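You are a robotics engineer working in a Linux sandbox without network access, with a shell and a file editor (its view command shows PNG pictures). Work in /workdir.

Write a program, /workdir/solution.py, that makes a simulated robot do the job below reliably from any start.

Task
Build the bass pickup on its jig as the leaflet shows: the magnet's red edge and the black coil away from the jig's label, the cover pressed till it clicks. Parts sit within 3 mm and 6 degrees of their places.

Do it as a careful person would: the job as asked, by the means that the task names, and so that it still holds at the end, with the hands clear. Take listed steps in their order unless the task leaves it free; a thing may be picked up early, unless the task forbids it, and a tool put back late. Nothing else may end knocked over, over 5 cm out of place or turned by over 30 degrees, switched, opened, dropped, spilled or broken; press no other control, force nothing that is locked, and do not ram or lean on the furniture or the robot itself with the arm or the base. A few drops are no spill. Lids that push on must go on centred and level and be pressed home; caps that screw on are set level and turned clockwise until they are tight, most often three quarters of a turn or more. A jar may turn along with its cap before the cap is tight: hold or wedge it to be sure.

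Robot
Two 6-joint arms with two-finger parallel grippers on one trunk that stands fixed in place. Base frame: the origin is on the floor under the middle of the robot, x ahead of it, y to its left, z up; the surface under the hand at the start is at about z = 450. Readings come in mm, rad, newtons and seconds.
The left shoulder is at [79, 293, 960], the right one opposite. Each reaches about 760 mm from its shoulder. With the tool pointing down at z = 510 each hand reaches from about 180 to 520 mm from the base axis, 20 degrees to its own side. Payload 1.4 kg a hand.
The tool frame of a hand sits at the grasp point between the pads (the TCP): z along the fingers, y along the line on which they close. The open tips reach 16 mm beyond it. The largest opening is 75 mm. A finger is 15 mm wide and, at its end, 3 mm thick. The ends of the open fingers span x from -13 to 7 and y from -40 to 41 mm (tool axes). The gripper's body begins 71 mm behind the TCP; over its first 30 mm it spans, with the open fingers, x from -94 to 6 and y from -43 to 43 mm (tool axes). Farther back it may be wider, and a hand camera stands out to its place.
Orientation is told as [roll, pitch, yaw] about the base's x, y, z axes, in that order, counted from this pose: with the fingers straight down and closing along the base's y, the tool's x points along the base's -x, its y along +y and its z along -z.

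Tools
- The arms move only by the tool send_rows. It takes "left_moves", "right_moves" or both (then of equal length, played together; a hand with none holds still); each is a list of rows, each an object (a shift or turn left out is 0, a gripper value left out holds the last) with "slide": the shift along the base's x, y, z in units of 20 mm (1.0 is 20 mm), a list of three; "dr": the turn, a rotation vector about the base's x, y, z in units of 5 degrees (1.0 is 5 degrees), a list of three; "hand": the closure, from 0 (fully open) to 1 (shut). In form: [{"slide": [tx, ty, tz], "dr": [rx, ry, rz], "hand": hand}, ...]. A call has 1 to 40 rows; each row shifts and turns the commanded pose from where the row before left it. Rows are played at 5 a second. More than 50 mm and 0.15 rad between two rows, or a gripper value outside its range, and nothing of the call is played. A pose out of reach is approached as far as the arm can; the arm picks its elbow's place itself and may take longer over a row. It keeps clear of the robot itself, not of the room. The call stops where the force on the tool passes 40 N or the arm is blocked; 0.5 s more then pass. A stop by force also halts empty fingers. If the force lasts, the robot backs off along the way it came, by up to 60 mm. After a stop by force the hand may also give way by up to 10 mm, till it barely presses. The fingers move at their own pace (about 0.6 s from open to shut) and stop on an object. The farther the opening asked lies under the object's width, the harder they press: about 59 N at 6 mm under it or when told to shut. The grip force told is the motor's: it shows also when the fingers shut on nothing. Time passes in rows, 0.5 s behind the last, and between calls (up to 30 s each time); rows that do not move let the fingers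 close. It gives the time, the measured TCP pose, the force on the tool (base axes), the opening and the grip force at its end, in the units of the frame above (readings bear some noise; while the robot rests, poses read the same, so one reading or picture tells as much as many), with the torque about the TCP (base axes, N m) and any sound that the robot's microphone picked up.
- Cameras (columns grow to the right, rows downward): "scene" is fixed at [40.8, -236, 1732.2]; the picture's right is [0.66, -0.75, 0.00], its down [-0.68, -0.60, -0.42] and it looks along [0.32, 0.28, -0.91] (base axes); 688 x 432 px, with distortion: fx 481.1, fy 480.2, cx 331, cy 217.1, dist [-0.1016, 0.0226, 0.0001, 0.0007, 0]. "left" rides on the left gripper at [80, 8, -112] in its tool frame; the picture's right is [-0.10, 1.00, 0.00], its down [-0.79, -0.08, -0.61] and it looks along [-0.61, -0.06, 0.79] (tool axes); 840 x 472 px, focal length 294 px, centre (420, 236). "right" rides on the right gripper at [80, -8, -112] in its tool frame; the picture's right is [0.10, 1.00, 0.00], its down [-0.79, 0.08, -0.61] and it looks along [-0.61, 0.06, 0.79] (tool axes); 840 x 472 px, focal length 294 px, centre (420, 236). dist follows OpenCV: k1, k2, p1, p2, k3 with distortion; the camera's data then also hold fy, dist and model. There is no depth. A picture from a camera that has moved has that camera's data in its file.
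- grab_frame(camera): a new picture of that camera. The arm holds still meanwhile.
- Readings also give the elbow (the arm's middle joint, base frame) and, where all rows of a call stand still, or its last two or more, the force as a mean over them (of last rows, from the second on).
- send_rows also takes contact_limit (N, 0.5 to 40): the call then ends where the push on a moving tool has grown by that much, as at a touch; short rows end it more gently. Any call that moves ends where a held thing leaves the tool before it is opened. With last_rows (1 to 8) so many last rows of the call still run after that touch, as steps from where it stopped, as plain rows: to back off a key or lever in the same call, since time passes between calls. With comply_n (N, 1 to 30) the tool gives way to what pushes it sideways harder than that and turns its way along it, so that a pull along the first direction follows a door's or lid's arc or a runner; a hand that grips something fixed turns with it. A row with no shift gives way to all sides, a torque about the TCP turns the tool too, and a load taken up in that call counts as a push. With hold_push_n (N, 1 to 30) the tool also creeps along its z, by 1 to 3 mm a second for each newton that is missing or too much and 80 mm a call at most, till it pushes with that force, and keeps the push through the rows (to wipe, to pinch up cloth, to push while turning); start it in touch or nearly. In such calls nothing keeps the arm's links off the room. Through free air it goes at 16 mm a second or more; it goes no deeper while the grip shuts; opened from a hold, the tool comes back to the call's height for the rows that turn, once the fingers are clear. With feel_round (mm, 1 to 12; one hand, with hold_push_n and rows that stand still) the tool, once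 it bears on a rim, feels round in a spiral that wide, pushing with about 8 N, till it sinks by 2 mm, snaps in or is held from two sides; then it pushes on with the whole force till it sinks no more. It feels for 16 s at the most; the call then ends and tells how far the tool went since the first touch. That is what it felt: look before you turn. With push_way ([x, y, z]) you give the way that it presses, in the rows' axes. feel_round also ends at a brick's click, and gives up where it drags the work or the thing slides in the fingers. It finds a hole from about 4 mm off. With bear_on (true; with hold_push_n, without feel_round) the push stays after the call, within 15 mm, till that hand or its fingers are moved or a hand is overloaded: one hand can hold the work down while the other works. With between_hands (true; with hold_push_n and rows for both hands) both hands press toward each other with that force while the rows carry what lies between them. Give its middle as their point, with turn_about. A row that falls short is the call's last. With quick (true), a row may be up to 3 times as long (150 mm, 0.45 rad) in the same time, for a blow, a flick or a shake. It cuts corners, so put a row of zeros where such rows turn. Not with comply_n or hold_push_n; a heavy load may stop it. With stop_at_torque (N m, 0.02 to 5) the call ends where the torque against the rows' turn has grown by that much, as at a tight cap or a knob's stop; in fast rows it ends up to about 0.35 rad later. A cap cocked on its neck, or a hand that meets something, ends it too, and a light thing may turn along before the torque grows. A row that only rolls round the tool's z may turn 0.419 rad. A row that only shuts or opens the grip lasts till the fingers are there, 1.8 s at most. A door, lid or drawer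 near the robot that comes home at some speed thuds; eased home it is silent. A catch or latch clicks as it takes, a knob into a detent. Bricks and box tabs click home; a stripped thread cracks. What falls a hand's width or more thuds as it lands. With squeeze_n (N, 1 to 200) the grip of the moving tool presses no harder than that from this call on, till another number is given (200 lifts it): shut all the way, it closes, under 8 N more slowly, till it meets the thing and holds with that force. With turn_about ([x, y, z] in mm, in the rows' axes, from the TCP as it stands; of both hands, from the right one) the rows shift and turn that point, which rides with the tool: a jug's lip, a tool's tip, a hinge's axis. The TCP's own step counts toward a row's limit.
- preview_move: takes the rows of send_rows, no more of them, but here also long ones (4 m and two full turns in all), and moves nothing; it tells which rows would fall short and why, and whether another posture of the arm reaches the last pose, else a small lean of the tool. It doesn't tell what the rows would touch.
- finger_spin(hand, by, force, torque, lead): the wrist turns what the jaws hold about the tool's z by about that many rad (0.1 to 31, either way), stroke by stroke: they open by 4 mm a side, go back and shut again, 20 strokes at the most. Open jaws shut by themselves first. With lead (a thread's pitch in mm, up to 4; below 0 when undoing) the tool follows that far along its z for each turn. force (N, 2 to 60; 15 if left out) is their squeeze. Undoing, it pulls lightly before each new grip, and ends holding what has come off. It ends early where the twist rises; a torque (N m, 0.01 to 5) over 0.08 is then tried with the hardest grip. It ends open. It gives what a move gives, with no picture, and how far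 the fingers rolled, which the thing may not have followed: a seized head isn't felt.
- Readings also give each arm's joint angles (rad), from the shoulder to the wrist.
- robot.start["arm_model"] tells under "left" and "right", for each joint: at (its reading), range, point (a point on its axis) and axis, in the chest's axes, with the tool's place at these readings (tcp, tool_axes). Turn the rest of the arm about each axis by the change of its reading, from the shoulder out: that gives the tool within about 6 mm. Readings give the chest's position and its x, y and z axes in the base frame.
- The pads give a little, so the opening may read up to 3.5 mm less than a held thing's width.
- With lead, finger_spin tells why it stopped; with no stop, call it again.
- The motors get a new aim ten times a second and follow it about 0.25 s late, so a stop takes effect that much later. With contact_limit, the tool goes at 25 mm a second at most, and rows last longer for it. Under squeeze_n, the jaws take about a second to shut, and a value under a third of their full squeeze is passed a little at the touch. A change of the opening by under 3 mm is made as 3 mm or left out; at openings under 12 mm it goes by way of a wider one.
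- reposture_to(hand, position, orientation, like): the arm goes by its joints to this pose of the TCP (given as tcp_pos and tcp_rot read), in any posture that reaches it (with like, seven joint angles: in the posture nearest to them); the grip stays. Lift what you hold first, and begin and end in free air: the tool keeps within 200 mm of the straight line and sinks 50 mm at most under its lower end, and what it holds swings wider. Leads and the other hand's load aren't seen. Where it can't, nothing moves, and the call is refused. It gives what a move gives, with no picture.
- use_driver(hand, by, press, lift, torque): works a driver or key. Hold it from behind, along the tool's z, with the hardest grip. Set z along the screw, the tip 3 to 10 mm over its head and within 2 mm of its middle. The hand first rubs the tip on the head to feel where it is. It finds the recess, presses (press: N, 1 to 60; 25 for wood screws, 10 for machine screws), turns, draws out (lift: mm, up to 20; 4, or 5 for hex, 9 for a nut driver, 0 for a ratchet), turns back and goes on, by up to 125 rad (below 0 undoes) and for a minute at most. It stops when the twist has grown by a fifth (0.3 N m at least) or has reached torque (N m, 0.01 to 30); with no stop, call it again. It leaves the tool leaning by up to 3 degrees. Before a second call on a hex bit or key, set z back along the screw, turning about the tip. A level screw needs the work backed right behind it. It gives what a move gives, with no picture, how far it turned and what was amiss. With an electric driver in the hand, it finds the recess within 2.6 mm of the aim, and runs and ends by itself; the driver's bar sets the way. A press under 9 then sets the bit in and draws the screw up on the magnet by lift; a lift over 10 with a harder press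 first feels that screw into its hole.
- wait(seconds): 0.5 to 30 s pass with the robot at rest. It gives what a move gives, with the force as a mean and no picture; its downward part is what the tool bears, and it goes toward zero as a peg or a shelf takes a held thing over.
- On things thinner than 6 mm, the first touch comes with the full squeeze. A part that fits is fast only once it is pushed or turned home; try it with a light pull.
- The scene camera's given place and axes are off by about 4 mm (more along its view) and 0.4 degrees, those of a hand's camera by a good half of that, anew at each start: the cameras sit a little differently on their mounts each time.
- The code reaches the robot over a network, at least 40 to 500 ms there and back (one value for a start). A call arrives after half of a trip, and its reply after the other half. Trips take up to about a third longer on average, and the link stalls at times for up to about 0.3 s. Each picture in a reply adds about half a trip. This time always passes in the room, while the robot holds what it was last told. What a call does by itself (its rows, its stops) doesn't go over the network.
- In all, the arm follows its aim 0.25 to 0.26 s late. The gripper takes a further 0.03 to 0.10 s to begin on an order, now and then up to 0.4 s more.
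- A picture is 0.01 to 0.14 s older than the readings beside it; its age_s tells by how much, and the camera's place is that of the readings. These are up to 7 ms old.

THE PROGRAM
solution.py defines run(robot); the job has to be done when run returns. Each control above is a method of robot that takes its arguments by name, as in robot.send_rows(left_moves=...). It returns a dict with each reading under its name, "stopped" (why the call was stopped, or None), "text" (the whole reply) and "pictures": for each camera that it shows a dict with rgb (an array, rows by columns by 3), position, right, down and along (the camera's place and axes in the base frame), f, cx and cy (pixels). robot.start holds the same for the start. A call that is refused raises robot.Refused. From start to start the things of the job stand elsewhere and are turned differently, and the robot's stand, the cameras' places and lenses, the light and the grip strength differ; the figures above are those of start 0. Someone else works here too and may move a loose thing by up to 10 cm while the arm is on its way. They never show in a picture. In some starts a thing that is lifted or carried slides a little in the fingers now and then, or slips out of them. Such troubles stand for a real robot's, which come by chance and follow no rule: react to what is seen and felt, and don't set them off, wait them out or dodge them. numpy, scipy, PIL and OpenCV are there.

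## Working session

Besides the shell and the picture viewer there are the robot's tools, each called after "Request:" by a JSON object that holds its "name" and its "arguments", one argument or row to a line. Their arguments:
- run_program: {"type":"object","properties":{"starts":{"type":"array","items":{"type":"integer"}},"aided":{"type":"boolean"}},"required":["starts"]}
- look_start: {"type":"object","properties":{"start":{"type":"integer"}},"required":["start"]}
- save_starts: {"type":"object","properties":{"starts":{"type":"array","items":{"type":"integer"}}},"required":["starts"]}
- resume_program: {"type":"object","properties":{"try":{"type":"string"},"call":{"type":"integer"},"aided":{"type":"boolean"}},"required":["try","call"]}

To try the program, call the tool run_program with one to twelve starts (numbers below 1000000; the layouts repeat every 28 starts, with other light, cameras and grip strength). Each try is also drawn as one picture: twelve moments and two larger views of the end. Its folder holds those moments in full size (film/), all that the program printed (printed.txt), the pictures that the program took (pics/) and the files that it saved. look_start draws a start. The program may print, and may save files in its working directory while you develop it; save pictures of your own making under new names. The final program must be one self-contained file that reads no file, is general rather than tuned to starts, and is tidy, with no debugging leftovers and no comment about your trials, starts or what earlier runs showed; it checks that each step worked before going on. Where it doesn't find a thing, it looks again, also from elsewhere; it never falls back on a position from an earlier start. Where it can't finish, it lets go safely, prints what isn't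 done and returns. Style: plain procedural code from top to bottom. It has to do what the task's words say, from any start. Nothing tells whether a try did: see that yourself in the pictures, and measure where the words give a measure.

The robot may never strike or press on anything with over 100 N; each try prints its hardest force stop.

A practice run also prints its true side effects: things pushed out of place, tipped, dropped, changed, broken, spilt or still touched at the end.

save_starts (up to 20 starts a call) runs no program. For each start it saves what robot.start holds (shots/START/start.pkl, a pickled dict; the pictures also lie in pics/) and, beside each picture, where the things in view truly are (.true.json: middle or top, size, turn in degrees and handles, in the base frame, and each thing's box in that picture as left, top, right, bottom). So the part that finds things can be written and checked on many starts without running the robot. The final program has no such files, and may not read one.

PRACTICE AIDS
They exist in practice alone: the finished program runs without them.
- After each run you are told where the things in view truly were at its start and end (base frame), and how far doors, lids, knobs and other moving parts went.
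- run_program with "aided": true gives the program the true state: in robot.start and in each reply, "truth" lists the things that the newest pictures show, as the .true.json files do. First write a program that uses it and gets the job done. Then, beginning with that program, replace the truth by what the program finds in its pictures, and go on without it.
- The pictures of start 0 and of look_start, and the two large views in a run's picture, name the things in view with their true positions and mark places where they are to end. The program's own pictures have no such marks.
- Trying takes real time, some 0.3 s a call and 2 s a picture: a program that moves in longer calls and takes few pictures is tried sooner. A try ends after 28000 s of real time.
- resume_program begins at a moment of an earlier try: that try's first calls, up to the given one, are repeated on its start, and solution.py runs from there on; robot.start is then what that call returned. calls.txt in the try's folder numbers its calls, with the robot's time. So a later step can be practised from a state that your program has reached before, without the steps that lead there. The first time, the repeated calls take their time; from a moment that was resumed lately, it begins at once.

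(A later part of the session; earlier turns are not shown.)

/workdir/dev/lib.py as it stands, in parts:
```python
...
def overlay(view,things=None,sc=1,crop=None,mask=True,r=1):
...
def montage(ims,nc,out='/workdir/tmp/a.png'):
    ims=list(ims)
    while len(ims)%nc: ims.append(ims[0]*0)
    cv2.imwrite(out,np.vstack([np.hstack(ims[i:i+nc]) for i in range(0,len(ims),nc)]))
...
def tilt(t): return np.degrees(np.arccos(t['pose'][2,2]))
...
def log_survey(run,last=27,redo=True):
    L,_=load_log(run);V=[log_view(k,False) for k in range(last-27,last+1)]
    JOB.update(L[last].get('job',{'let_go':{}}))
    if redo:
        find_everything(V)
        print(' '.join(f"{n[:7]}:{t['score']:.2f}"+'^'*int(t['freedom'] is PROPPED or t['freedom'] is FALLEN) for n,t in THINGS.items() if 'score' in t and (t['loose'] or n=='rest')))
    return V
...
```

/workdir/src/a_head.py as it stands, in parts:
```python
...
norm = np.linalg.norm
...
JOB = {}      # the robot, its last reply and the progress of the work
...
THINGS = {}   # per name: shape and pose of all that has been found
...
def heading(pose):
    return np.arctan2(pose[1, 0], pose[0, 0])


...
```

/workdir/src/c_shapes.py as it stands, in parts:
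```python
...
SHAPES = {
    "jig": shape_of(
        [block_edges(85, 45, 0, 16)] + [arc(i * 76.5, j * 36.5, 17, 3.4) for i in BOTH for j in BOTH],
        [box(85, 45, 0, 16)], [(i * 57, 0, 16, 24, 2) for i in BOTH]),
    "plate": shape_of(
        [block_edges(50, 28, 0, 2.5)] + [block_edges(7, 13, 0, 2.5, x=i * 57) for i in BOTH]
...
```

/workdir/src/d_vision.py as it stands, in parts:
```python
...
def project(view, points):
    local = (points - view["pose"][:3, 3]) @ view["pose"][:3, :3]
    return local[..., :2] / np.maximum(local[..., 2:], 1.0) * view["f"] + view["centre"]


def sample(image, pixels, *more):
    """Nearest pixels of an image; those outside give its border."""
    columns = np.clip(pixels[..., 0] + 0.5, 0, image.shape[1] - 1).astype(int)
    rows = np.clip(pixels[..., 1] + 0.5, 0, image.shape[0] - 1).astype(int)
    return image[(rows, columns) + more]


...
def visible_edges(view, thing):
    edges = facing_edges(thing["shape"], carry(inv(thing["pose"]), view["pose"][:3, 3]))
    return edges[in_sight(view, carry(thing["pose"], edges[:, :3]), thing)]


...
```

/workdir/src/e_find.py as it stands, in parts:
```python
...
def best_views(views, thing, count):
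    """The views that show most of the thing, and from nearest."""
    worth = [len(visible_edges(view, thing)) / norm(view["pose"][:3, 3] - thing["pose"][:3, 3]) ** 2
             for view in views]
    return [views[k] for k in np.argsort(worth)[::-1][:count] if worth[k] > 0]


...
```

View /workdir/tmp/a.png

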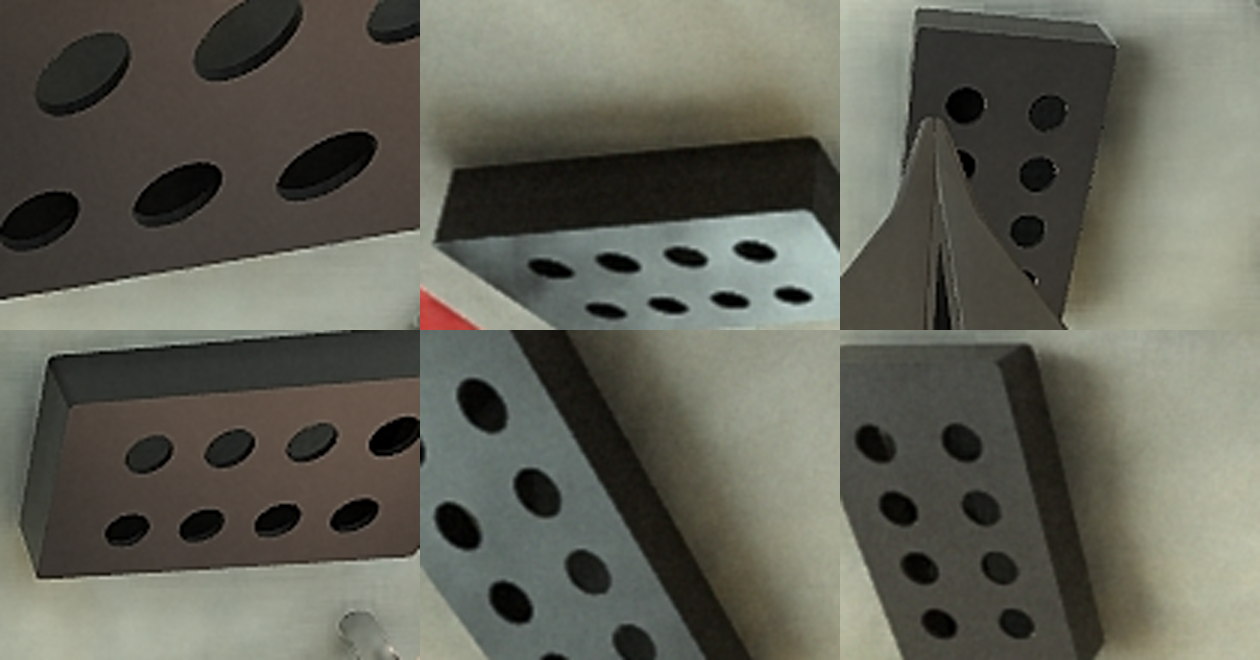

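```bash
cd /workdir && cat src/e_find.py
```

```text
# ---------------------------------------------------------------- finding things

CELL = 2.0
GRID = np.stack(np.meshgrid(np.arange(150, 790, CELL), np.arange(-340, 428, CELL), [BENCH_Z],
                            indexing="ij"), -1)[:, :, 0]
ON_BENCH = spread([10, 10, 0.2], [0.1, 0.1, 10])
PROPPED = spread(10, 10)
STANDING = spread([5, 5, 0.3], [0.2, 0.2, 0.01])
FALLEN = spread(4, [10, 10, 0.01])
ON_GUIDES = spread([0.6, 0.6, 3], [2, 2, 0.7])
KNOWN = spread(0.25, 0.15)

CREAM, BLACK, WOOD, RED = (0.55, 0.5, 0.3), (-0.9, -0.9, -0.85), (0.4, 0.15, -0.25), (0.3, -1.0, -1.0)
COIL_HOLES = [(4, 4, x, 0, BLACK) for x in POLE_HOLES]
LOOKS = {   # kind of shape, heights of the face that is looked for, its patches (half sizes, middle, tone)
    "rack": ("rack", (12,), [(76, 34, 0, 0, WOOD)]
             + [(4, 4, x, j * 20, BLACK) for x in (-54, -18, 18, 54) for j in BOTH]),
    "cover": ("cover", (23,), [(50, 28, 0, 0, BLACK)]),
    "ring": ("ring", (11,), [(66, 37, 0, 0, CREAM), (50, 28, 0, 0, (0, 0, 0))]),
    "cream coil": ("coil", (12,), [(44, 11, 0, 0, CREAM)] + COIL_HOLES),
    "black coil": ("coil", (12,), [(44, 11, 0, 0, BLACK)]),
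    "magnet": ("magnet", (8,), [(36, 6.5, 0, 0, BLACK), (36, 2.5, 0, 4.5, RED)]),
    "plate": ("plate", (11, 15, 19), [(44, 3, 0, j * 21, WOOD) for j in BOTH]),
    "rest": ("rest", (7,), [(5, 30, i * 30, 0, WOOD) for i in BOTH] + [(25, 6, 0, 0, WOOD)]),
}


def add_thing(name, kind, pose, freedom=ON_BENCH):
    """Notes a thing; its freedom is the covariance of the ways in which it can lie otherwise."""
    THINGS[name] = {"name": name, "kind": kind, "shape": SHAPES[kind], "pose": pose, "prior": pose,
                    "spread": freedom, "freedom": freedom, "loose": kind in GRIPS}
    return THINGS[name]


def note_miss(thing):
    """Notes a spot at which a thing could not be had, so that it is trusted less from now on."""
    JOB["misses"].append(carry(thing["pose"], thing["shape"]["size"] * UP / 2))


def settle(thing):
    thing.update(prior=thing["pose"], spread=KNOWN)


def tones(view, colours):
    """Colours of the picture as logarithms, counted from the colour of the bench."""
    if "bench" not in view:
        pixels = project(view, GRID[40:220:4, 60:320:4].reshape(-1, 3))
        seen = sample(view["rgb"], pixels)[sample(view["free"], pixels)]
        view["bench"] = np.median(seen if len(seen) else view["rgb"].reshape(-1, 3), axis=0).astype(np.float32)
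    return np.log((colours + np.float32(10)) / (view["bench"] + 10))


def smooth(view):
    return cv2.GaussianBlur(view["rgb"], (0, 0), 0.7)


def tones_at(view, points):
    return tones(view, sample(smooth(view), project(view, points)))


def blueness(view):
    return np.clip((cv2.transform(tones(view, smooth(view)), np.array([[-1, 0, 1]])) - 0.3) / 0.25, 0, 1)


def label_in_front(views, jig):
    """Whether the jig's face at -y is less blue in its middle than toward its ends, unless it cannot be seen."""
    along = np.arange(-78, 79, 3.0)
    points = carry(jig["pose"], np.c_[along, np.full(len(along), -45), np.full(len(along), 7.5)])
    paler = []
    for view in views:
        eye = carry(inv(jig["pose"]), view["pose"][:3, 3])
        if eye[1] + 45 < -0.25 * norm(eye) and in_sight(view, points, jig).mean() > 0.7:
            blue = tones_at(view, points) @ [-1, 0, 1]
            paler.append(np.median(blue[abs(along) > 42]) - np.median(blue[abs(along) < 33]))
    return len(paler) < 2 or np.median(paler) > 0.15


def find_jig(views):
    """Finds the blue jig and calibrates both arms on its outline. The label ends up at the jig's -y."""
    votes, looks = 0, 1
    for view in views:
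        pixels = project(view, GRID + 16 * UP)
        votes = votes + sample(blueness(view) * view["free"], pixels)
        looks = looks + sample(view["free"], pixels)
    count, labels, stats, _ = cv2.connectedComponentsWithStats((votes / looks > 0.4).astype(np.uint8))
    if count < 2 or stats[1:, 4].max() * CELL ** 2 < 7000:
        return False
    spots = GRID[labels == 1 + stats[1:, 4].argmax()][:, :2]
    long_way = np.linalg.eigh(np.cov(spots.T))[1][:, 1]
    pose = on_bench(*spots.mean(0), np.arctan2(long_way[1], long_way[0]) % np.pi - np.pi)
    jig = add_thing("jig", "jig", pose, spread([30, 30, 0.1], [0.05, 0.05, 10]))
    jig["shape"] = shape_of([outline(85, 45, 14)], [box(1, 1, 0, 1)])
    for view in views:
        view["image"] = (100 * cv2.GaussianBlur(blueness(view), (0, 0), 1.5)).astype(np.uint8)
    adjust(views, [jig], (50, 50, 35, 25, 15, 10), calibrate=True)
    for view in views:
        view["image"] = view["rgb"]
    jig["shape"] = SHAPES["jig"]
    for looseness in (8, 3):
        for view in views:
            align_view(view, jig, looseness)
        adjust(views, [jig], (3, 2.5, 2), calibrate=True, looseness=looseness / 2)
    if not label_in_front(views, jig):
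        jig["pose"] = jig["prior"] = jig["pose"] @ spin(2, np.pi)
    return True


def cell_of(points):
    """The column and row in the grid of cells."""
    return (points - GRID[0, 0])[..., 1::-1] / CELL


def footprint(thing, margin):
    """Which cells lie under the thing."""
    covered = np.zeros(GRID.shape[:2], np.uint8)
    for corners in box_corners(thing["shape"]["boxes"], margin):
        hull = cv2.convexHull(np.round(16 * cell_of(carry(thing["pose"], corners))).astype(np.int32))
        cv2.fillConvexPoly(covered, hull, 1, shift=4)
    return covered > 0


def from_above(view, image, height):
    """An image of the view, laid onto the cells at this height over the bench."""
    lens = np.array([[view["f"], 0, view["centre"][0]], [0, view["f"], view["centre"][1]], [0, 0, 1]])
    cells = np.c_[[0, CELL, 0, 0], [CELL, 0, 0, 0], np.r_[GRID[0, 0] + height * UP, 1]]
    return cv2.warpPerspective(image, lens @ inv(view["pose"])[:3] @ cells, GRID.shape[1::-1],
                               flags=cv2.INTER_LINEAR | cv2.WARP_INVERSE_MAP)


def view_weights(view, height):
    """How much the view tells about each cell: the nearer the more, and nothing where it is hidden."""
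    x, y, z = view["pose"][:3, 3]
    away = (GRID[:, :1, 0] - x) ** 2 + (GRID[:1, :, 1] - y) ** 2 + (z - BENCH_Z) ** 2
    ahead = (GRID - view["pose"][:3, 3]) @ view["pose"][:3, 2] > 0
    return (from_above(view, view["free"].astype(np.uint8), height) * ahead * (200 ** 2 / away) ** 2).astype(np.float32)


def bench_mosaic(views, height):
    """The tones at this height over the bench, counted from those of the bare bench nearby; 0 beyond it."""
    total, weights = 0, 1e-6
    for view in views:
        weight = view_weights(view, height)[..., None]
        total, weights = total + weight * tones(view, from_above(view, smooth(view), height)), weights + weight
    mosaic, bench = total / weights, 0
    for limit in (0.3, 0.2, 0.12):
        bare = (abs(mosaic - bench).max(2) < limit) & (np.ptp(mosaic - bench, axis=2) < limit / 2)
        bare = cv2.morphologyEx((bare & (weights[..., 0] > 0.005)).astype(np.uint8), cv2.MORPH_OPEN, np.ones((5, 5)))
        sums = cv2.GaussianBlur(np.dstack([mosaic * bare[..., None], bare]).astype(np.float32), (0, 0), 20)
        bench = sums[..., :3] / (sums[..., 3:] + 1e-3)
    inside = np.zeros(bare.shape, bool)
    front, right = (np.argmax(counts > 0.25 * counts.max()) for counts in (bare.sum(1), bare.sum(0)))
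    inside[max(front - 3, 0):, max(right - 3, 0):] = True
    return ((mosaic - bench) * (inside[..., None] & (weights > 0.005))).astype(np.float32)


def likely_places(mosaic, patches):
    """The places and turns at which the patches match the mosaic best, with their scores."""
    half = np.abs(np.array([patch[:4] for patch in patches])).reshape(-1, 2, 2).sum(1).max(0) + 7
    cells = int(norm(half) / CELL) + 1
    offsets = CELL * np.stack(np.mgrid[-cells:cells + 1, -cells:cells + 1], -1)
    colour_only = 0.75 * (patches[0][4] == WOOD)
    mosaic = mosaic - colour_only * mosaic.mean(2, keepdims=True)
    size = mosaic.shape[:2]
    spectrum = fft.rfft2(np.roll(np.dstack([mosaic, (mosaic ** 2).sum(2)]), (cells, cells), (0, 1)).transpose(2, 0, 1))
    best, turns = np.zeros(size), np.zeros(size)
    for turn in rad(np.arange(0, 360 if patches[-1][4] == RED else 180, 5)):
        local = offsets @ spin(2, turn)[:2, :2]
        template = np.zeros((4,) + local.shape[:2], np.float32)
        for half_x, half_y, x, y, tone in patches:
            share = np.clip(([half_x, half_y] - abs(local - [x, y])) / CELL + 0.5, 0, 1).prod(2)
            template[:3] += share * (np.reshape(tone, (3, 1, 1)) - template[:3])
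        template -= colour_only * template[:3].mean(0)
        template[3] = (abs(local) < half).all(2)
        product = spectrum * fft.rfft2(template, size).conj()
        match, energy, own = fft.irfft2(product[:3].sum(0)), fft.irfft2(product[3]), (template[:3] ** 2).sum()
        score = match / np.sqrt(own * (np.maximum(energy, 0) + 0.15 * own))
        turns[score > best] = turn
        best = np.maximum(best, score)
    peaks = np.argwhere((best == cv2.dilate(best, np.ones((11, 11)))) & (best > 0.35))
    return [(best[i, j], *GRID[i, j, :2], turns[i, j]) for i, j in peaks]


def best_views(views, thing, count):
    """The views that show most of the thing, and from nearest."""
    worth = [len(visible_edges(view, thing)) / norm(view["pose"][:3, 3] - thing["pose"][:3, 3]) ** 2
             for view in views]
    return [views[k] for k in np.argsort(worth)[::-1][:count] if worth[k] > 0]


def fit_guess(views, kind, bonus, pose, freedom, scope):
    """Fits a large thing by its edges near a guessed pose. The rank is the share of them seen, plus the bonus."""
    part = {"shape": SHAPES[kind], "pose": pose}
    twist, score = search(best_views(views, part, 5), part, scope, (MEDIUM, FINE), 1200)
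    return {"rank": score + bonus, "score": score, "kind": kind, "bonus": bonus, "pose": pose @ twist_pose(twist),
            "freedom": freedom, "scope": scope}


def fit_part(name, views, kind, heights, patches):
    """Looks for a large thing by its colours and where it was let go, and gives the fits that its edges bear out."""
    taken = np.any([footprint(thing, 3) for thing in THINGS.values() if thing["kind"] != "pole"], axis=0)
    places = [place + (height - heights[0],) for height in heights
              for place in likely_places(bench_mosaic(views, height) * ~taken[..., None], patches)]
    fits = []
    for count, (match, x, y, turn, lift) in enumerate(sorted(places, reverse=True)[:12]):
        if (count > 3 or match < max(places)[0] - 0.15) and any(fit["score"] > 0.6 for fit in fits):
            break
        fits += [fit_guess(views, kind, match / 2, on_bench(x, y, turn), ON_BENCH, spread([3, 3, 0.2], [0.1, 0.1, 3])),
                 fit_guess(views, kind, match / 2 - 0.06, on_bench(x, y, turn, lift), PROPPED, spread([3, 3, 4], 4))]
    if name in JOB["let_go"]:
        pose = JOB["let_go"][name]
        floor = support_height(carry(pose, SHAPES[kind]["edges"][:, :3]))
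        for height in {floor.max(), floor.mean()}:
            part = {"shape": SHAPES[kind], "pose": on_bench(*pose[:2, 3], heading(pose), height)}
            twist, _ = search(best_views(views, part, 5), part, spread([12, 12, 5], [12, 9, 12]), count=20000)
            fits.append(fit_guess(views, kind, 0.25, part["pose"] @ twist_pose(twist), PROPPED, spread([3, 3, 1.5], 3)))
    for fit in sorted(fits, key=lambda fit: -fit["rank"])[:2]:   # a row of holes also fits when it is shifted
        fits += [fit_guess(views, kind, fit["bonus"] - 0.02, fit["pose"] @ shift(along), fit["freedom"], fit["scope"])
                 for along in (-19, -9, 9, 19)]
    return [fit for fit in fits if fit["score"] > 0.45]


def find_part(name, views):
    """Notes a large thing if it is found. One that has been handled may have come to stand on its edge."""
    fits = fit_part(name, views, *LOOKS[name])
    kind = LOOKS[name][0] + " on edge"
    if name in JOB["let_go"] and kind in SHAPES:
        half_x, half_y, top = SHAPES[kind]["size"]
        fits += fit_part(name, views, kind, (top,), [(half_x, half_y, 0, 0, BLACK)])
    if fits:
        best = max(fits, key=lambda fit: fit["rank"])
        add_thing(name, best["kind"], best["pose"], best["freedom"])["score"] = best["score"]


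def find_red_edge(views, thing):
    """Turns a magnet's frame about if the views show its red edge at -y."""
    if thing["kind"] == "magnet" and views:
        strips = [carry(thing["pose"], line((-30, y, 8), (30, y, 8))[:, :3]) for y in (-4.2, 4.2)]
        near, far = (np.median([tones_at(view, strip) @ [1, -1, 0] for view in views]) for strip in strips)
        if near > far + 0.15:
            thing["pose"] = thing["prior"] = thing["pose"] @ spin(2, np.pi)


def like_steel(views, pose, heights, darkest):
    """Whether the views show a pole at these heights neither dark nor coloured."""
    colours = np.array([tones_at(view, carry(pose, np.outer(heights, UP))) for view in views])
    return (len(views) > 1 and np.median(colours, axis=(0, 2)).mean() > darkest
            and np.median(np.ptp(colours, axis=2), axis=0).mean() < 0.25)


def shows_copper(view, pose):
    """Whether a coil's winding shows where the top of a pole should be, as it does in an empty hole."""
    return np.median(tones_at(view, carry(pose, arc(0, 0, POLE_HEIGHT, 2.2)[:, :3])) @ [1, 0, -1]) > 0.4


def find_at_place(views, step):
    """Looks for a part on the guides of its step. A large one has to have been let go there."""
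    place, fits = THINGS[step["on"]]["pose"] @ shift(*step["at"]), []
    found, left = THINGS.get(step["name"]), JOB["let_go"].get(step["name"], shift())
    if step["kind"] != "pole" and norm((left - place)[:2, 3]) > 15:
        return
    if found and norm((found["pose"] - place)[:2, 3]) > 8 and found["score"] > 0.55:
        return
    THINGS.pop(step["name"], None)
    for height in np.arange(0.5, step["entry"], 3):
        part = {"shape": SHAPES[step["kind"]], "pose": place @ shift(z=height)}
        chosen = best_views(views, part, 6)
        twist, score = search(chosen, part, spread([0.4, 0.4, 0.8], [1.5, 1.5, 0.5]), (MEDIUM, FINE), 300, 15)
        pose = part["pose"] @ twist_pose(twist)
        if height + twist[2] > -2.5 and (step["kind"] != "pole" or like_steel(chosen, pose, [POLE_HEIGHT], -0.7)):
            fits.append((score, pose))
    score, pose = max(fits, key=lambda fit: fit[0], default=(0, None))
    if score > (found["score"] - 0.05 if found else 0.45):
        add_thing(step["name"], step["kind"], pose, ON_GUIDES)["score"] = score
    elif found:
        THINGS[step["name"]] = found


def find_leaflet(mosaic):
    """The foot of the leaflet is the long straight edge behind the jig where the bench turns white."""
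    rise = cv2.Sobel(mosaic.mean(2), -1, 0, 1, ksize=5)
    x, y = THINGS["jig"]["pose"][:2, 3]
    along = np.arange(-150, 150, 4.0)
    feet = []
    for turn in rad(np.arange(-15, 15.1, 0.5)):
        for foot in np.arange(x + 130, GRID[-1, 0, 0], CELL):
            cells = cell_of(np.c_[foot - along * np.tan(turn), y + along, along])
            feet.append((np.percentile(sample(rise, cells), 30), foot, turn))
    strength, foot, turn = max(feet)
    if strength > 1.5:
        settle(add_thing("leaflet", "leaflet", on_bench(foot - 8, y, turn) @ spin(1, rad(22))))


def known_edges(view):
    """Which pixels lie on the edges of known things."""
    known = np.zeros(view["free"].shape, np.uint8)
    for thing in THINGS.values():
        edges = visible_edges(view, thing)
        ends = [project(view, carry(thing["pose"], edges[:, :3] + s * 2 * edges[:, 3:])) for s in BOTH]
        cv2.polylines(known, list(np.stack(ends, 1).round().astype(np.int32)), False, 1, 4)
    return known > 0


def stray_edges(view):
    """How dense the edges lie that no known thing accounts for."""
    edge_maps(view)
    edges = view["edges"] / np.float32(255)
    return cv2.GaussianBlur(edges * (edges > 0.4) * ~known_edges(view), (0, 0), 3)


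def support_height(spots):
    """The top of the known things at these spots of the bench, counted from the bench."""
    heights = np.zeros(len(spots))
    for thing in [thing for thing in THINGS.values() if thing["kind"] not in ("pole", "leaflet")]:
        local = carry(inv(thing["pose"]), spots)[:, None, :2]
        boxes = thing["shape"]["boxes"]
        over = ((local > boxes[:, :2]) & (local < boxes[:, 3:5])).all(2)
        heights = np.maximum(heights, (over * (boxes[:, 5] + thing["pose"][2, 3] - BENCH_Z)).max(1))
    return heights


def fit_pole(views, spot, fallen):
    """The best standing or fallen pole near a spot: its score, pose and freedom.

    The score is the share of its edges that are seen, less a doubt for one that has fallen, has been
    missed there before or lies far aside.
    """
    x, y, floor = spot[0], spot[1], support_height(spot[None])[0]
    poses = [on_bench(x, y, 0, floor)]
    if fallen:
        poses = [on_bench(x, y, turn, floor + POLE_RADIUS + 12.5 * np.sin(slope)) @ spin(1, np.pi / 2 - slope)
                 @ shift(z=-12.5) for turn in rad(np.arange(0, 360, 20)) for slope in rad([0, 22]) if slope or turn < 3]
    pole = {"shape": SHAPES["pole"], "pose": poses[0]}
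    views = best_views(views, pole, 7)
    if fallen:
        rough = [search(views, dict(pole, pose=pose), spread([3, 3, 3], 1), (MEDIUM,), 40, 4)[1] for pose in poses]
        pole["pose"] = poses[int(np.argmax(rough))]
    for share in (0.6, 0.25):
        twist, score = search(views, pole, (FALLEN if fallen else STANDING) * share ** 2, (MEDIUM, FINE), 200, 12)
        pole["pose"] = pole["pose"] @ twist_pose(twist)
    middle = carry(pole["pose"], [0, 0, 12.5])
    core = carry(pole["pose"], box_corners(pole["shape"]["boxes"], -3)[0])
    if (score < 0.2 or (core[:, 2] - BENCH_Z < support_height(core) - 1.5).any()
            or not like_steel(views, pole["pose"], [7, 12.5, 18] if fallen else [18, 22], -0.42)):
        score = -np.inf
    score -= 0.08 * fallen + 0.12 * min(sum(norm(middle - miss) < 8 for miss in JOB["misses"]), 3)
    score -= max(abs(middle[1] - THINGS["jig"]["pose"][1, 3]) - 270, 0) / 1000
    return score, pole["pose"], FALLEN if fallen else STANDING


def stray_votes(views, height):
    """How well the views agree, for each cell at this height, on edges that belong to nothing known."""
    weights = [np.sqrt(view_weights(view, height)) for view in views]
    votes = sum(weight * from_above(view, np.minimum(stray_edges(view), 0.15), height)
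                for view, weight in zip(views, weights)) / (sum(weights) + 0.3)
    votes = cv2.GaussianBlur(votes, (0, 0), 1)
    votes -= cv2.morphologyEx(votes, cv2.MORPH_OPEN, np.ones((15, 15)))
    for thing in THINGS.values():
        if thing["kind"] not in ("rack", "rest", "jig"):
            votes[footprint(thing, 10 if thing["kind"] == "leaflet" else 2)] = 0
    return votes


def standing_votes(views, cells):
    """How well the views show a standing pole on each of the cells."""
    edges = facing_edges(SHAPES["pole"], np.array([150, 0, 200]))[::2]
    spots = GRID[cells] + support_height(GRID[cells])[:, None] * UP
    total, weights = np.zeros(len(spots)), np.full(len(spots), 0.3)
    for view in views:
        weight = np.sqrt(view_weights(view, 15))[cells]
        seen = weight > 0.15
        toward = view["pose"][:3, 3] - spots[seen]
        poses = spin(2, np.arctan2(toward[:, 1], toward[:, 0]))
        poses[:, :3, 3] = spots[seen]
        total[seen] += weight[seen] * edge_support(view, poses, edges, FINE) / len(edges)
        weights[seen] += weight[seen]
    votes = np.zeros(GRID.shape[:2])
    votes[cells] = total / weights
    return votes


def best_cells(votes, least, count):
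    peaks = np.argwhere((votes == cv2.dilate(votes, np.ones((9, 9)))) & (votes > least))
    return [GRID[i, j] for i, j in sorted(peaks, key=lambda peak: -votes[tuple(peak)])[:count]]


def loose_poles():
    return [thing for thing in THINGS.values() if thing["kind"] == "pole" and thing["loose"]]


def note_poles(fits, least, wanted):
    """Adds the best of the fitted poles until as many as wanted are known."""
    for score, pose, freedom in sorted(fits, key=lambda fit: -fit[0]):
        middle = carry(pose, [0, 0, 12.5])
        apart = [norm(carry(pole["pose"], [0, 0, 12.5]) - middle) for pole in loose_poles()]
        if score > least and len(apart) < wanted and min(apart, default=99) > 9:
            name = next(f"pole {k}" for k in range(1, 99) if f"pole {k}" not in THINGS)
            add_thing(name, "pole", pose, freedom)["score"] = score


def find_poles(views, wanted):
    """Looks for standing poles first, and for fallen ones if some are missing."""
    cells = stray_votes(views, 23) > 0.012
    wanted += len(loose_poles())
    fits = [fit_pole(views, spot, False) for spot in best_cells(standing_votes(views, cells), 0.1, wanted + 6)]
    note_poles(fits, 0.38, wanted)
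    if len(loose_poles()) < wanted:
        spots = best_cells(stray_votes(views, 7), 0.025, 24)
        for view in views:
            view["maps"] = edge_maps({"rgb": view["rgb"], "free": view["free"] & ~known_edges(view)})
        note_poles(fits + [fit_pole(views, spot, True) for spot in spots], -np.inf, wanted)


def map_bench(views):
    """Notes the leaflet and the cells that show bare bench."""
    mosaic = bench_mosaic(views, 0)
    find_leaflet(mosaic)
    bare = (abs(mosaic).max(2) < 0.16) & (mosaic != 0).any(2)
    JOB["bare"] = cv2.morphologyEx(bare.astype(np.uint8), cv2.MORPH_OPEN, np.ones((5, 5))) > 0


def check_coils(views):
    """Counts a coil as loose again if it has no poles in it yet and the views do not show it in its place."""
    for name in {step["on"] for step in STEPS if step["kind"] == "pole"} & set(THINGS):
        if not any(done(step) for step in STEPS if step["on"] == name):
            if search(best_views(views, THINGS[name], 6), THINGS[name], KNOWN, (FINE,), 20, 4)[1] < 0.45:
                JOB["let_go"][name] = THINGS.pop(name)["pose"]


def find_everything(views):
    """Finds the jig, the fixtures and all parts that are not built in yet. Tells whether there is a jig."""
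    for thing in [thing for thing in THINGS.values() if thing["loose"]]:
        del THINGS[thing["name"]]
    if "jig" in THINGS:
        for view in views:
            align_view(view, THINGS["jig"], 3)
        adjust(views, list(THINGS.values()), (3, 2))
        check_coils(views)
    elif not find_jig(views):
        return False
    for name in sorted(LOOKS, key=lambda name: name in JOB["let_go"]):
        if name not in THINGS:
            find_part(name, views)
    find_at_place(views, steps_left()[0])
    adjust(views, list(THINGS.values()), (3, 2, 1.5), calibrate=True)
    map_bench(views)
    find_poles(views, 8 - sum(thing["kind"] == "pole" for thing in THINGS.values()))
    for thing in THINGS.values():
        if thing["loose"]:
            find_red_edge(best_views(views, thing, 4), thing)
        settle(thing)
    return True
```

```bash
cd /workdir && cat src/d_vision.py
```

```text
# ---------------------------------------------------------------- pictures

FINGER_TIP = 16.0
FINGER_PROFILE = np.array([   # along the tool's z: front edge, back edge, thickness
    [15.9, 5.7, -4.5, 2.9], [0.0, 6.0, -18.6, 5.5], [-14.0, 6.0, -33.0, 8.3],
    [-30.0, 6.5, -50.0, 14.5], [-48.0, 6.5, -90.0, 22.0], [-66.0, 6.5, -94.0, 24.0]])
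VIEW_SPREAD = rad([0.07, 0.08, 0.1, 0.12, 0.12, 0.12])
COARSE, MEDIUM, FINE = 5.6, 2.8, 1.4   # blurs of the edge maps, in pixels


def camera_mount(hand):
    return ARMS[hand]["mount"] @ twist_pose(ARMS[hand]["errors"][12:18])


def place_view(view):
    hand = view["hand"]
    view["joints"] = view["q"] + joint_error(hand, view["q"]) + view["bias"]
    view["tool"] = tool_at(hand, view["joints"])
    view["pose"] = view["tool"] @ camera_mount(hand)


def make_view(hand, picture):
    """A picture with the camera's pose and a mask of the pixels that the gripper leaves free."""
    arm = ARMS[hand]
    view = {"hand": hand, "q": arm["q"], "bias": arm["bias"], "opening": arm["opening"], "f": picture["f"],
            "centre": np.array([picture["cx"], picture["cy"]]) - 0.5, "rgb": picture["rgb"], "image": picture["rgb"]}
    place_view(view)
    z, front, back, thickness = FINGER_PROFILE.T
    hulls = [[(x, j * y, depth) for x, y, depth in ((8, 26, -66), (7, 43, -71), (-40, 45, -90), (30, 22, -110))
              for j in BOTH]]
    hulls += [[(x[k], j * (view["opening"] / 2 + out * thickness[k]), z[k])
               for k in (n, n + 1) for x in (front, back) for out in (0, 1)]
              for n in range(len(z) - 1) for j in BOTH]
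    covered = np.zeros(view["rgb"].shape[:2], np.uint8)
    for hull in hulls:
        pixels = project(view, carry(view["tool"], hull))
        cv2.fillConvexPoly(covered, cv2.convexHull(np.round(pixels).astype(np.int32)), 1)
    view["free"] = cv2.dilate(covered, np.ones((5, 5))) == 0
    view["free"][[0, 1, -2, -1]] = view["free"][:, [0, 1, -2, -1]] = False
    return view


def project(view, points):
    local = (points - view["pose"][:3, 3]) @ view["pose"][:3, :3]
    return local[..., :2] / np.maximum(local[..., 2:], 1.0) * view["f"] + view["centre"]


def sample(image, pixels, *more):
    """Nearest pixels of an image; those outside give its border."""
    columns = np.clip(pixels[..., 0] + 0.5, 0, image.shape[1] - 1).astype(int)
    rows = np.clip(pixels[..., 1] + 0.5, 0, image.shape[0] - 1).astype(int)
    return image[(rows, columns) + more]


def behind_boxes(points, eye, boxes, margin):
    """Which points are hidden from the eye by boxes that are grown by the margin."""
    way = 1 / (eye - points + 1e-9)[:, None]
    first = (boxes[:, :3] - margin - points[:, None]) * way
    second = (boxes[:, 3:] + margin - points[:, None]) * way
    enter, leave = np.minimum(first, second).max(2), np.maximum(first, second).min(2)
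    return (leave > np.maximum(enter, 0)).any(1)


def facing_edges(shape, eye):
    """The shape's edges and the contours of its posts, as seen from a point of its frame."""
    edges = [shape["edges"]]
    for x, y, foot, top, radius in shape["posts"]:
        toward = np.arctan2(eye[1] - y, eye[0] - x)
        wide = np.arccos(min(radius / np.hypot(eye[0] - x, eye[1] - y), 1))
        for angle in (toward - wide, toward + wide):
            spot = x + radius * np.cos(angle), y + radius * np.sin(angle)
            edges.append(line(spot + (foot + 1,), spot + (top - 1,), 1.5))
        if radius == POLE_RADIUS:
            for z, inward, open_end in ((foot, 1, eye[2] < foot), (top, -1, eye[2] > top)):
                edges.append(arc(x, y, z, radius - 0.9) if open_end else
                             arc(x, y, z + 0.6 * inward, radius - 0.2, toward - wide, toward + wide))
            return np.vstack(edges)
    edges = np.vstack(edges)
    return edges[~behind_boxes(edges[:, :3], eye, shape["boxes"], -0.03)]


def in_sight(view, points, but=None):
    """Which points are in the picture and hidden by nothing that is known."""
    clear = sample(view["free"], project(view, points))
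    for thing in THINGS.values():
        if thing is not but and clear.any():
            inward = inv(thing["pose"])
            clear[clear] = ~behind_boxes(carry(inward, points[clear]), carry(inward, view["pose"][:3, 3]),
                                         thing["shape"]["boxes"], 0.3)
    return clear


def visible_edges(view, thing):
    edges = facing_edges(thing["shape"], carry(inv(thing["pose"]), view["pose"][:3, 3]))
    return edges[in_sight(view, carry(thing["pose"], edges[:, :3]), thing)]


def enough_seen(thing, edges):
    """Whether so many edge points are enough for a fit; the fingers leave only few of a held thing's."""
    return len(edges) > (7 if thing is JOB["held"] else 12)


def edge_geometry(view, pose, edges):
    """Pixels and normals of edge points, and how far they move across for a twist of the pose."""
    relative = inv(view["pose"]) @ pose
    points, ways = carry(relative, edges[:, :3]), edges[:, 3:] @ relative[:3, :3].T
    rays = points[:, :2] / points[:, 2:]
    along = ways[:, :2] - rays * ways[:, 2:]
    normals = along[:, ::-1] * [-1, 1] / (norm(along, axis=1)[:, None] + 1e-9)
    slope = np.c_[normals, -(normals * rays).sum(1)] * view["f"] / points[:, 2:] @ relative[:3, :3]
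    return rays * view["f"] + view["centre"], normals, np.c_[slope, np.cross(edges[:, :3], slope)]


def nearest_edges(image, pixels, normals, reach):
    """Distance along each normal to the picture's edge, and the edge's contrast."""
    steps = np.arange(-reach - 1.5, reach + 1.6, 0.5)
    spots = pixels[:, None] + steps[:, None] * normals[:, None]
    profile = 0
    for aside in (-1, 0, 1):
        at = (spots + aside * normals[:, None, ::-1] * [1, -1]).astype(np.float32)
        profile = profile + cv2.remap(image, at[..., 0], at[..., 1], cv2.INTER_CUBIC) / 3
    change = norm((profile[:, 4:] - profile[:, :-4]).reshape(len(pixels), len(steps) - 4, -1), axis=2)
    before, middle, after = change[:, :-2], change[:, 1:-1], change[:, 2:]
    peaks = np.where((middle >= after) & (middle > before), middle, 0)
    best = (np.sqrt(peaks) * np.exp(-(steps[3:-3] / reach) ** 2)).argmax(1)
    a, b, c = (part[np.arange(len(pixels)), best] for part in (before, middle, after))
    fine = 0.25 * np.clip((a - c) / (a - 2 * b + c - 1e-9), -1, 1)
    return steps[3:-3][best] + fine, peaks[np.arange(len(pixels)), best]


def edge_equations(view, pose, edges, reach):
    """Linear equations that would bring the edges onto those of the picture."""
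    pixels, normals, slopes = edge_geometry(view, pose, edges)
    offsets, contrast = nearest_edges(view["image"], pixels, normals, reach)
    return slopes, offsets, contrast ** 2 / (contrast ** 2 + 20 ** 2)


def normal_equations(equations, twist, reach):
    slopes, offsets, weights = equations
    scale = max(0.45, reach / 3.5)
    weights = weights / (1 + ((offsets - slopes @ twist) / scale) ** 2) ** 2 / (3 * scale) ** 2
    return (slopes.T * weights) @ slopes, slopes.T @ (weights * offsets)


def camera_twists(view, pose):
    """How a thing at this pose seems to move with each joint, the camera's mount and the arm's root."""
    inward = inv(pose)
    _, points, axes = arm_chain(view["hand"], view["joints"])
    points, axes = carry(inward, points), axes @ inward[:3, :3].T
    return (-np.c_[np.cross(points, axes), axes].T, -twist_map(inward @ view["pose"]),
            -twist_map(inward @ arm_root(view["hand"])))


def finger_edges(opening):
    """The contours of the open fingers' ends that the camera sees, in the tool frame."""
    z, front, back, thickness = FINGER_PROFILE[:3].T
    edges = []
    for j in BOTH:
        inner, outer = j * opening / 2, j * (opening / 2 + thickness)
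        edges += [line((front[k], outer[k], z[k]), (front[k + 1], outer[k + 1], z[k + 1]), 1.5) for k in (0, 1)]
        edges.append(line((front[0], inner, z[0]), (front[0], outer[0], z[0]), 0.3))
        edges.append(line((back[0], inner, z[0]), (back[1], inner, z[1]), 1.5))
    return np.vstack(edges)


def adjust(views, things, reaches, calibrate=False, looseness=1.0):
    """Fits the poses of things and views, and if asked both arms' errors, to the pictures' edges."""
    for reach in reaches:
        arms = list(ARMS.values())
        known = [np.diag((ERROR_SPREAD * (1 if calibrate else 1e-4)) ** -2.0) for _ in arms]
        known += [np.diag((VIEW_SPREAD * looseness) ** -2.0) for _ in views]
        known += [inv(thing["spread"]) for thing in things]
        away = np.concatenate([(arm["errors"] - USUAL_ERRORS) * calibrate for arm in arms]
                              + [view["bias"] for view in views]
                              + [pose_twist(inv(thing["prior"]) @ thing["pose"]) for thing in things])
        pairs = []
        for v, view in enumerate(views):
            errors = 24 * list(ARMS).index(view["hand"]) + np.arange(24)
            load = gravity_load(view["hand"], view["q"])
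            if calibrate and view["opening"] > 60:
                pairs.append((edge_equations(view, view["tool"], finger_edges(view["opening"]), reach + 2),
                              errors[12:18], camera_twists(view, view["tool"])[1]))
            for t, thing in enumerate(things):
                edges = visible_edges(view, thing)
                if enough_seen(thing, edges):
                    joints, mount, root = camera_twists(view, thing["pose"])
                    columns = np.r_[errors, 48 + 6 * v + np.arange(6), 48 + 6 * (len(views) + t) + np.arange(6)]
                    pairs.append((edge_equations(view, thing["pose"], edges, reach), columns,
                                  np.hstack([joints, joints * load, mount, root, joints, np.eye(6)])))
        prior, step = block_diag(*known), 0 * away
        for _ in range(4):
            matrix, vector = prior.copy(), -prior @ away
            for equations, columns, chain in pairs:
                part, pull = normal_equations(equations, chain @ step[columns], reach)
                matrix[np.ix_(columns, columns)] += chain.T @ part @ chain
                vector[columns] += chain.T @ pull
            step = np.linalg.solve(matrix, vector)
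        for arm, change in zip(arms, step[:48].reshape(2, 24)):
            arm["errors"] = arm["errors"] + change * calibrate
        changes = step[48:].reshape(-1, 6)
        for view, change in zip(views, changes):
            view["bias"] = view["bias"] + change
            place_view(view)
        for thing, change in zip(things, changes[len(views):]):
            thing["pose"] = thing["pose"] @ twist_pose(change)


def edge_maps(view):
    """For each blur, how near each spot lies to an edge of each of eight directions, from 0 to 255."""
    if "maps" not in view:
        logs = cv2.GaussianBlur(np.log(view["rgb"] + np.float32(25)), (0, 0), 0.8)
        across, down = cv2.Sobel(logs, -1, 1, 0, scale=0.125), cv2.Sobel(logs, -1, 0, 1, scale=0.125)
        a, b = (cv2.transform(square, np.ones((1, 3))) for square in (across ** 2 - down ** 2, 2 * across * down))
        slope, angle = np.sqrt(np.hypot(a, b)), np.arctan2(b, a) / 2
        rows, columns = np.indices(slope.shape, np.float32)
        beside = [cv2.remap(slope, columns + s * np.cos(angle), rows + s * np.sin(angle), cv2.INTER_LINEAR)
                  for s in (-1, 1, -3, 3)]
        power = np.maximum(slope - np.minimum(*beside[2:]), 0) ** 2
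        strength = 255 * power / (power + 0.02 ** 2) * (view["free"] & (slope >= np.maximum(*beside[:2])))
        ridge = strength > 1
        apart = abs((angle[ridge, None] / np.pi * 8 - np.arange(8, dtype=np.float32) + 4) % 8 - 4)
        shares = strength[ridge, None] * np.clip(1.6 - 1.25 * apart, 0, 1)
        view["maps"], view["edges"] = {}, strength.astype(np.uint8)
        for blur in (COARSE, MEDIUM, FINE):
            cells = np.zeros([int(size / blur) + 1 for size in slope.shape] + [8], np.float32)
            np.add.at(cells, tuple(((index[ridge] + 0.5) / blur).astype(int) for index in (rows, columns)), shares)
            view["maps"][blur] = np.minimum(cv2.GaussianBlur(cells, (0, 0), 0.95) * (2.6 / blur), 255).astype(np.uint8)
    return view["maps"]


def edge_support(view, poses, edges, blur):
    """For each of many poses, the sum of the picture's support for the edge points, each from 0 to 1."""
    if len(poses) > 1000:
        return np.hstack([edge_support(view, half, edges, blur) for half in np.array_split(poses, 2)])
    relative = (inv(view["pose"]) @ poses)[:, :3].transpose(1, 0, 2).astype(np.float32)
    edges = edges.T.astype(np.float32)
    points, ways = relative[..., :3] @ edges[:3] + relative[..., 3:], relative[..., :3] @ edges[3:]
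    rays = points[:2] / points[2]
    along = ways[:2] - rays * ways[2]
    bins = (np.arctan2(along[0], -along[1]) * (8 / np.pi) + 8.5).astype(np.int8) % 8
    cells = rays * (view["f"] / blur) + np.float32((view["centre"] + 0.5) / blur - 0.5)[:, None, None]
    return sample(edge_maps(view)[blur], cells.transpose(1, 2, 0), bins).sum(1) / 255


def search(views, thing, covariance, blurs=(COARSE, MEDIUM, FINE), count=2500, keep=40):
    """Random search for the thing's pose. Gives the best twist and the share of edges it explains."""
    seen = [(view, visible_edges(view, thing)) for view in views]
    seen = [(view, edges[::1 + len(edges) * len(seen) // 300]) for view, edges in seen if enough_seen(thing, edges)]
    if not seen:
        return np.zeros(6), 0.0
    slopes = np.vstack([edge_geometry(view, thing["pose"], edges)[2] for view, edges in seen])
    stiffness = inv(covariance)
    twists = RNG.normal(size=(count, 6)) @ np.linalg.cholesky(covariance).T
    twists[0] = 0
    for blur in np.repeat(blurs, 3):
        poses = thing["pose"] @ twist_pose(twists)
        scores = sum(edge_support(view, poses, edges, blur) for view, edges in seen) / len(slopes)
        order = np.argsort(0.003 * (twists @ stiffness * twists).sum(1) - scores)[:keep]
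        best = twists[order]
        scatter = np.linalg.cholesky(inv(slopes.T @ slopes / len(slopes) * 4 / blur ** 2 + 6 * stiffness))
        twists = np.vstack([best, np.repeat(best, 15, 0) + RNG.normal(size=(15 * len(best), 6)) @ scatter.T])
    return best[0], scores[order[0]]


def align_view(view, thing, looseness):
    """Corrects the view's pose by a search for a thing whose place is known."""
    joints = camera_twists(view, thing["pose"])[0]
    twist, score = search([view], thing, (joints * (VIEW_SPREAD * looseness) ** 2) @ joints.T)
    if score > 0.35:
        view["bias"] = view["bias"] + np.linalg.solve(joints, twist)
        place_view(view)
```

```bash
cd /workdir && cat > tmp/t27.py <<'E'
exec(open('/workdir/dev/lib.py').read())
run='035_start27'
_fp=fit_part
def fit_part(name,views,kind,heights,patches):
    r=_fp(name,views,kind,heights,patches)
    if name=='cream coil':
        for f in sorted(r,key=lambda f:-f['rank'])[:8]:
            part={'shape':SHAPES[f['kind']],'pose':f['pose']}
            sh=[len(visible_edges(v,part)) for v in best_views(views,part,5)]
            print(kind,round(f['rank'],2),round(f['score'],2),f['pose'][:3,3].round(),np.degrees(heading(f['pose'])).round(),tilt(f).round(),sh)
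    return r
V=log_survey(run,147)
print(JOB['let_go']['cream coil'].round(2))
c=np.array([442,-65,762.])
ims=[]
for v in V:
    p=project(v,c[None])[0];d=norm(v['pose'][:3,3]-c)
    if 60<p[0]<780 and 40<p[1]<430 and sample(v['free'],p[None].astype(np.float32))[0]>0.5: ims.append((d,overlay(v,[THINGS['jig'],THINGS['cream coil']],sc=2,crop=(p[0],p[1],210,165),mask=False)))
montage([i for d,i in sorted(ims,key=lambda x:x[0])][:6],3)
E
python tmp/t27.py
```

```text
coil 1.01 0.78 [443. -74. 757.] -127.0 4.0 [210, 211, 101, 211, 204]
coil 0.99 0.76 [443. -74. 756.] -126.0 4.0 [210, 211, 100, 211, 204]
coil 0.99 0.74 [444. -75. 756.] -127.0 3.0 [210, 212, 101, 210, 205]
coil 0.99 0.74 [443. -74. 756.] -127.0 5.0 [211, 211, 100, 212, 205]
coil 0.96 0.73 [443. -74. 756.] -127.0 4.0 [210, 211, 101, 210, 204]
coil 0.95 0.72 [443. -74. 756.] -127.0 3.0 [210, 212, 101, 210, 204]
coil 0.76 0.53 [432. -90. 755.] -127.0 3.0 [212, 165, 211, 73, 206]
coil 0.75 0.52 [432. -90. 755.] -127.0 3.0 [212, 166, 212, 72, 207]
coil on edge 0.98 0.61 [298. -19. 740.] 4.0 0.0 [16, 19, 19, 19, 19]
coil on edge 0.91 0.55 [296. -19. 740.] 5.0 0.0 [46, 36, 29, 16, 29]
coil on edge 0.78 0.53 [441. -10. 763.] -92.0 33.0 [183, 117, 178, 112, 88]
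coil on edge 0.76 0.53 [441. -13. 763.] -93.0 33.0 [194, 196, 114, 108, 88]
coil on edge 0.72 0.49 [440. -22. 765.] -93.0 32.0 [161, 189, 122, 184, 105]
coil on edge 0.7 0.47 [443.  -7. 761.] -93.0 34.0 [164, 163, 102, 88, 102]
rest:0.81 cover:0.78 ring:0.81 black c:0.78 cream c:0.78^ pole 1:0.62 pole 2:0.60 pole 3:0.59 pole 4:0.55 pole 5:0.51 pole 6:0.48 pole 7:0.48 pole 8:0.47
[[ -0.63   0.77   0.02 440.18]
 [ -0.77  -0.63   0.02 -48.78]
 [  0.03  -0.     1.   797.86]
 [  0.     0.     0.     1.  ]]
```

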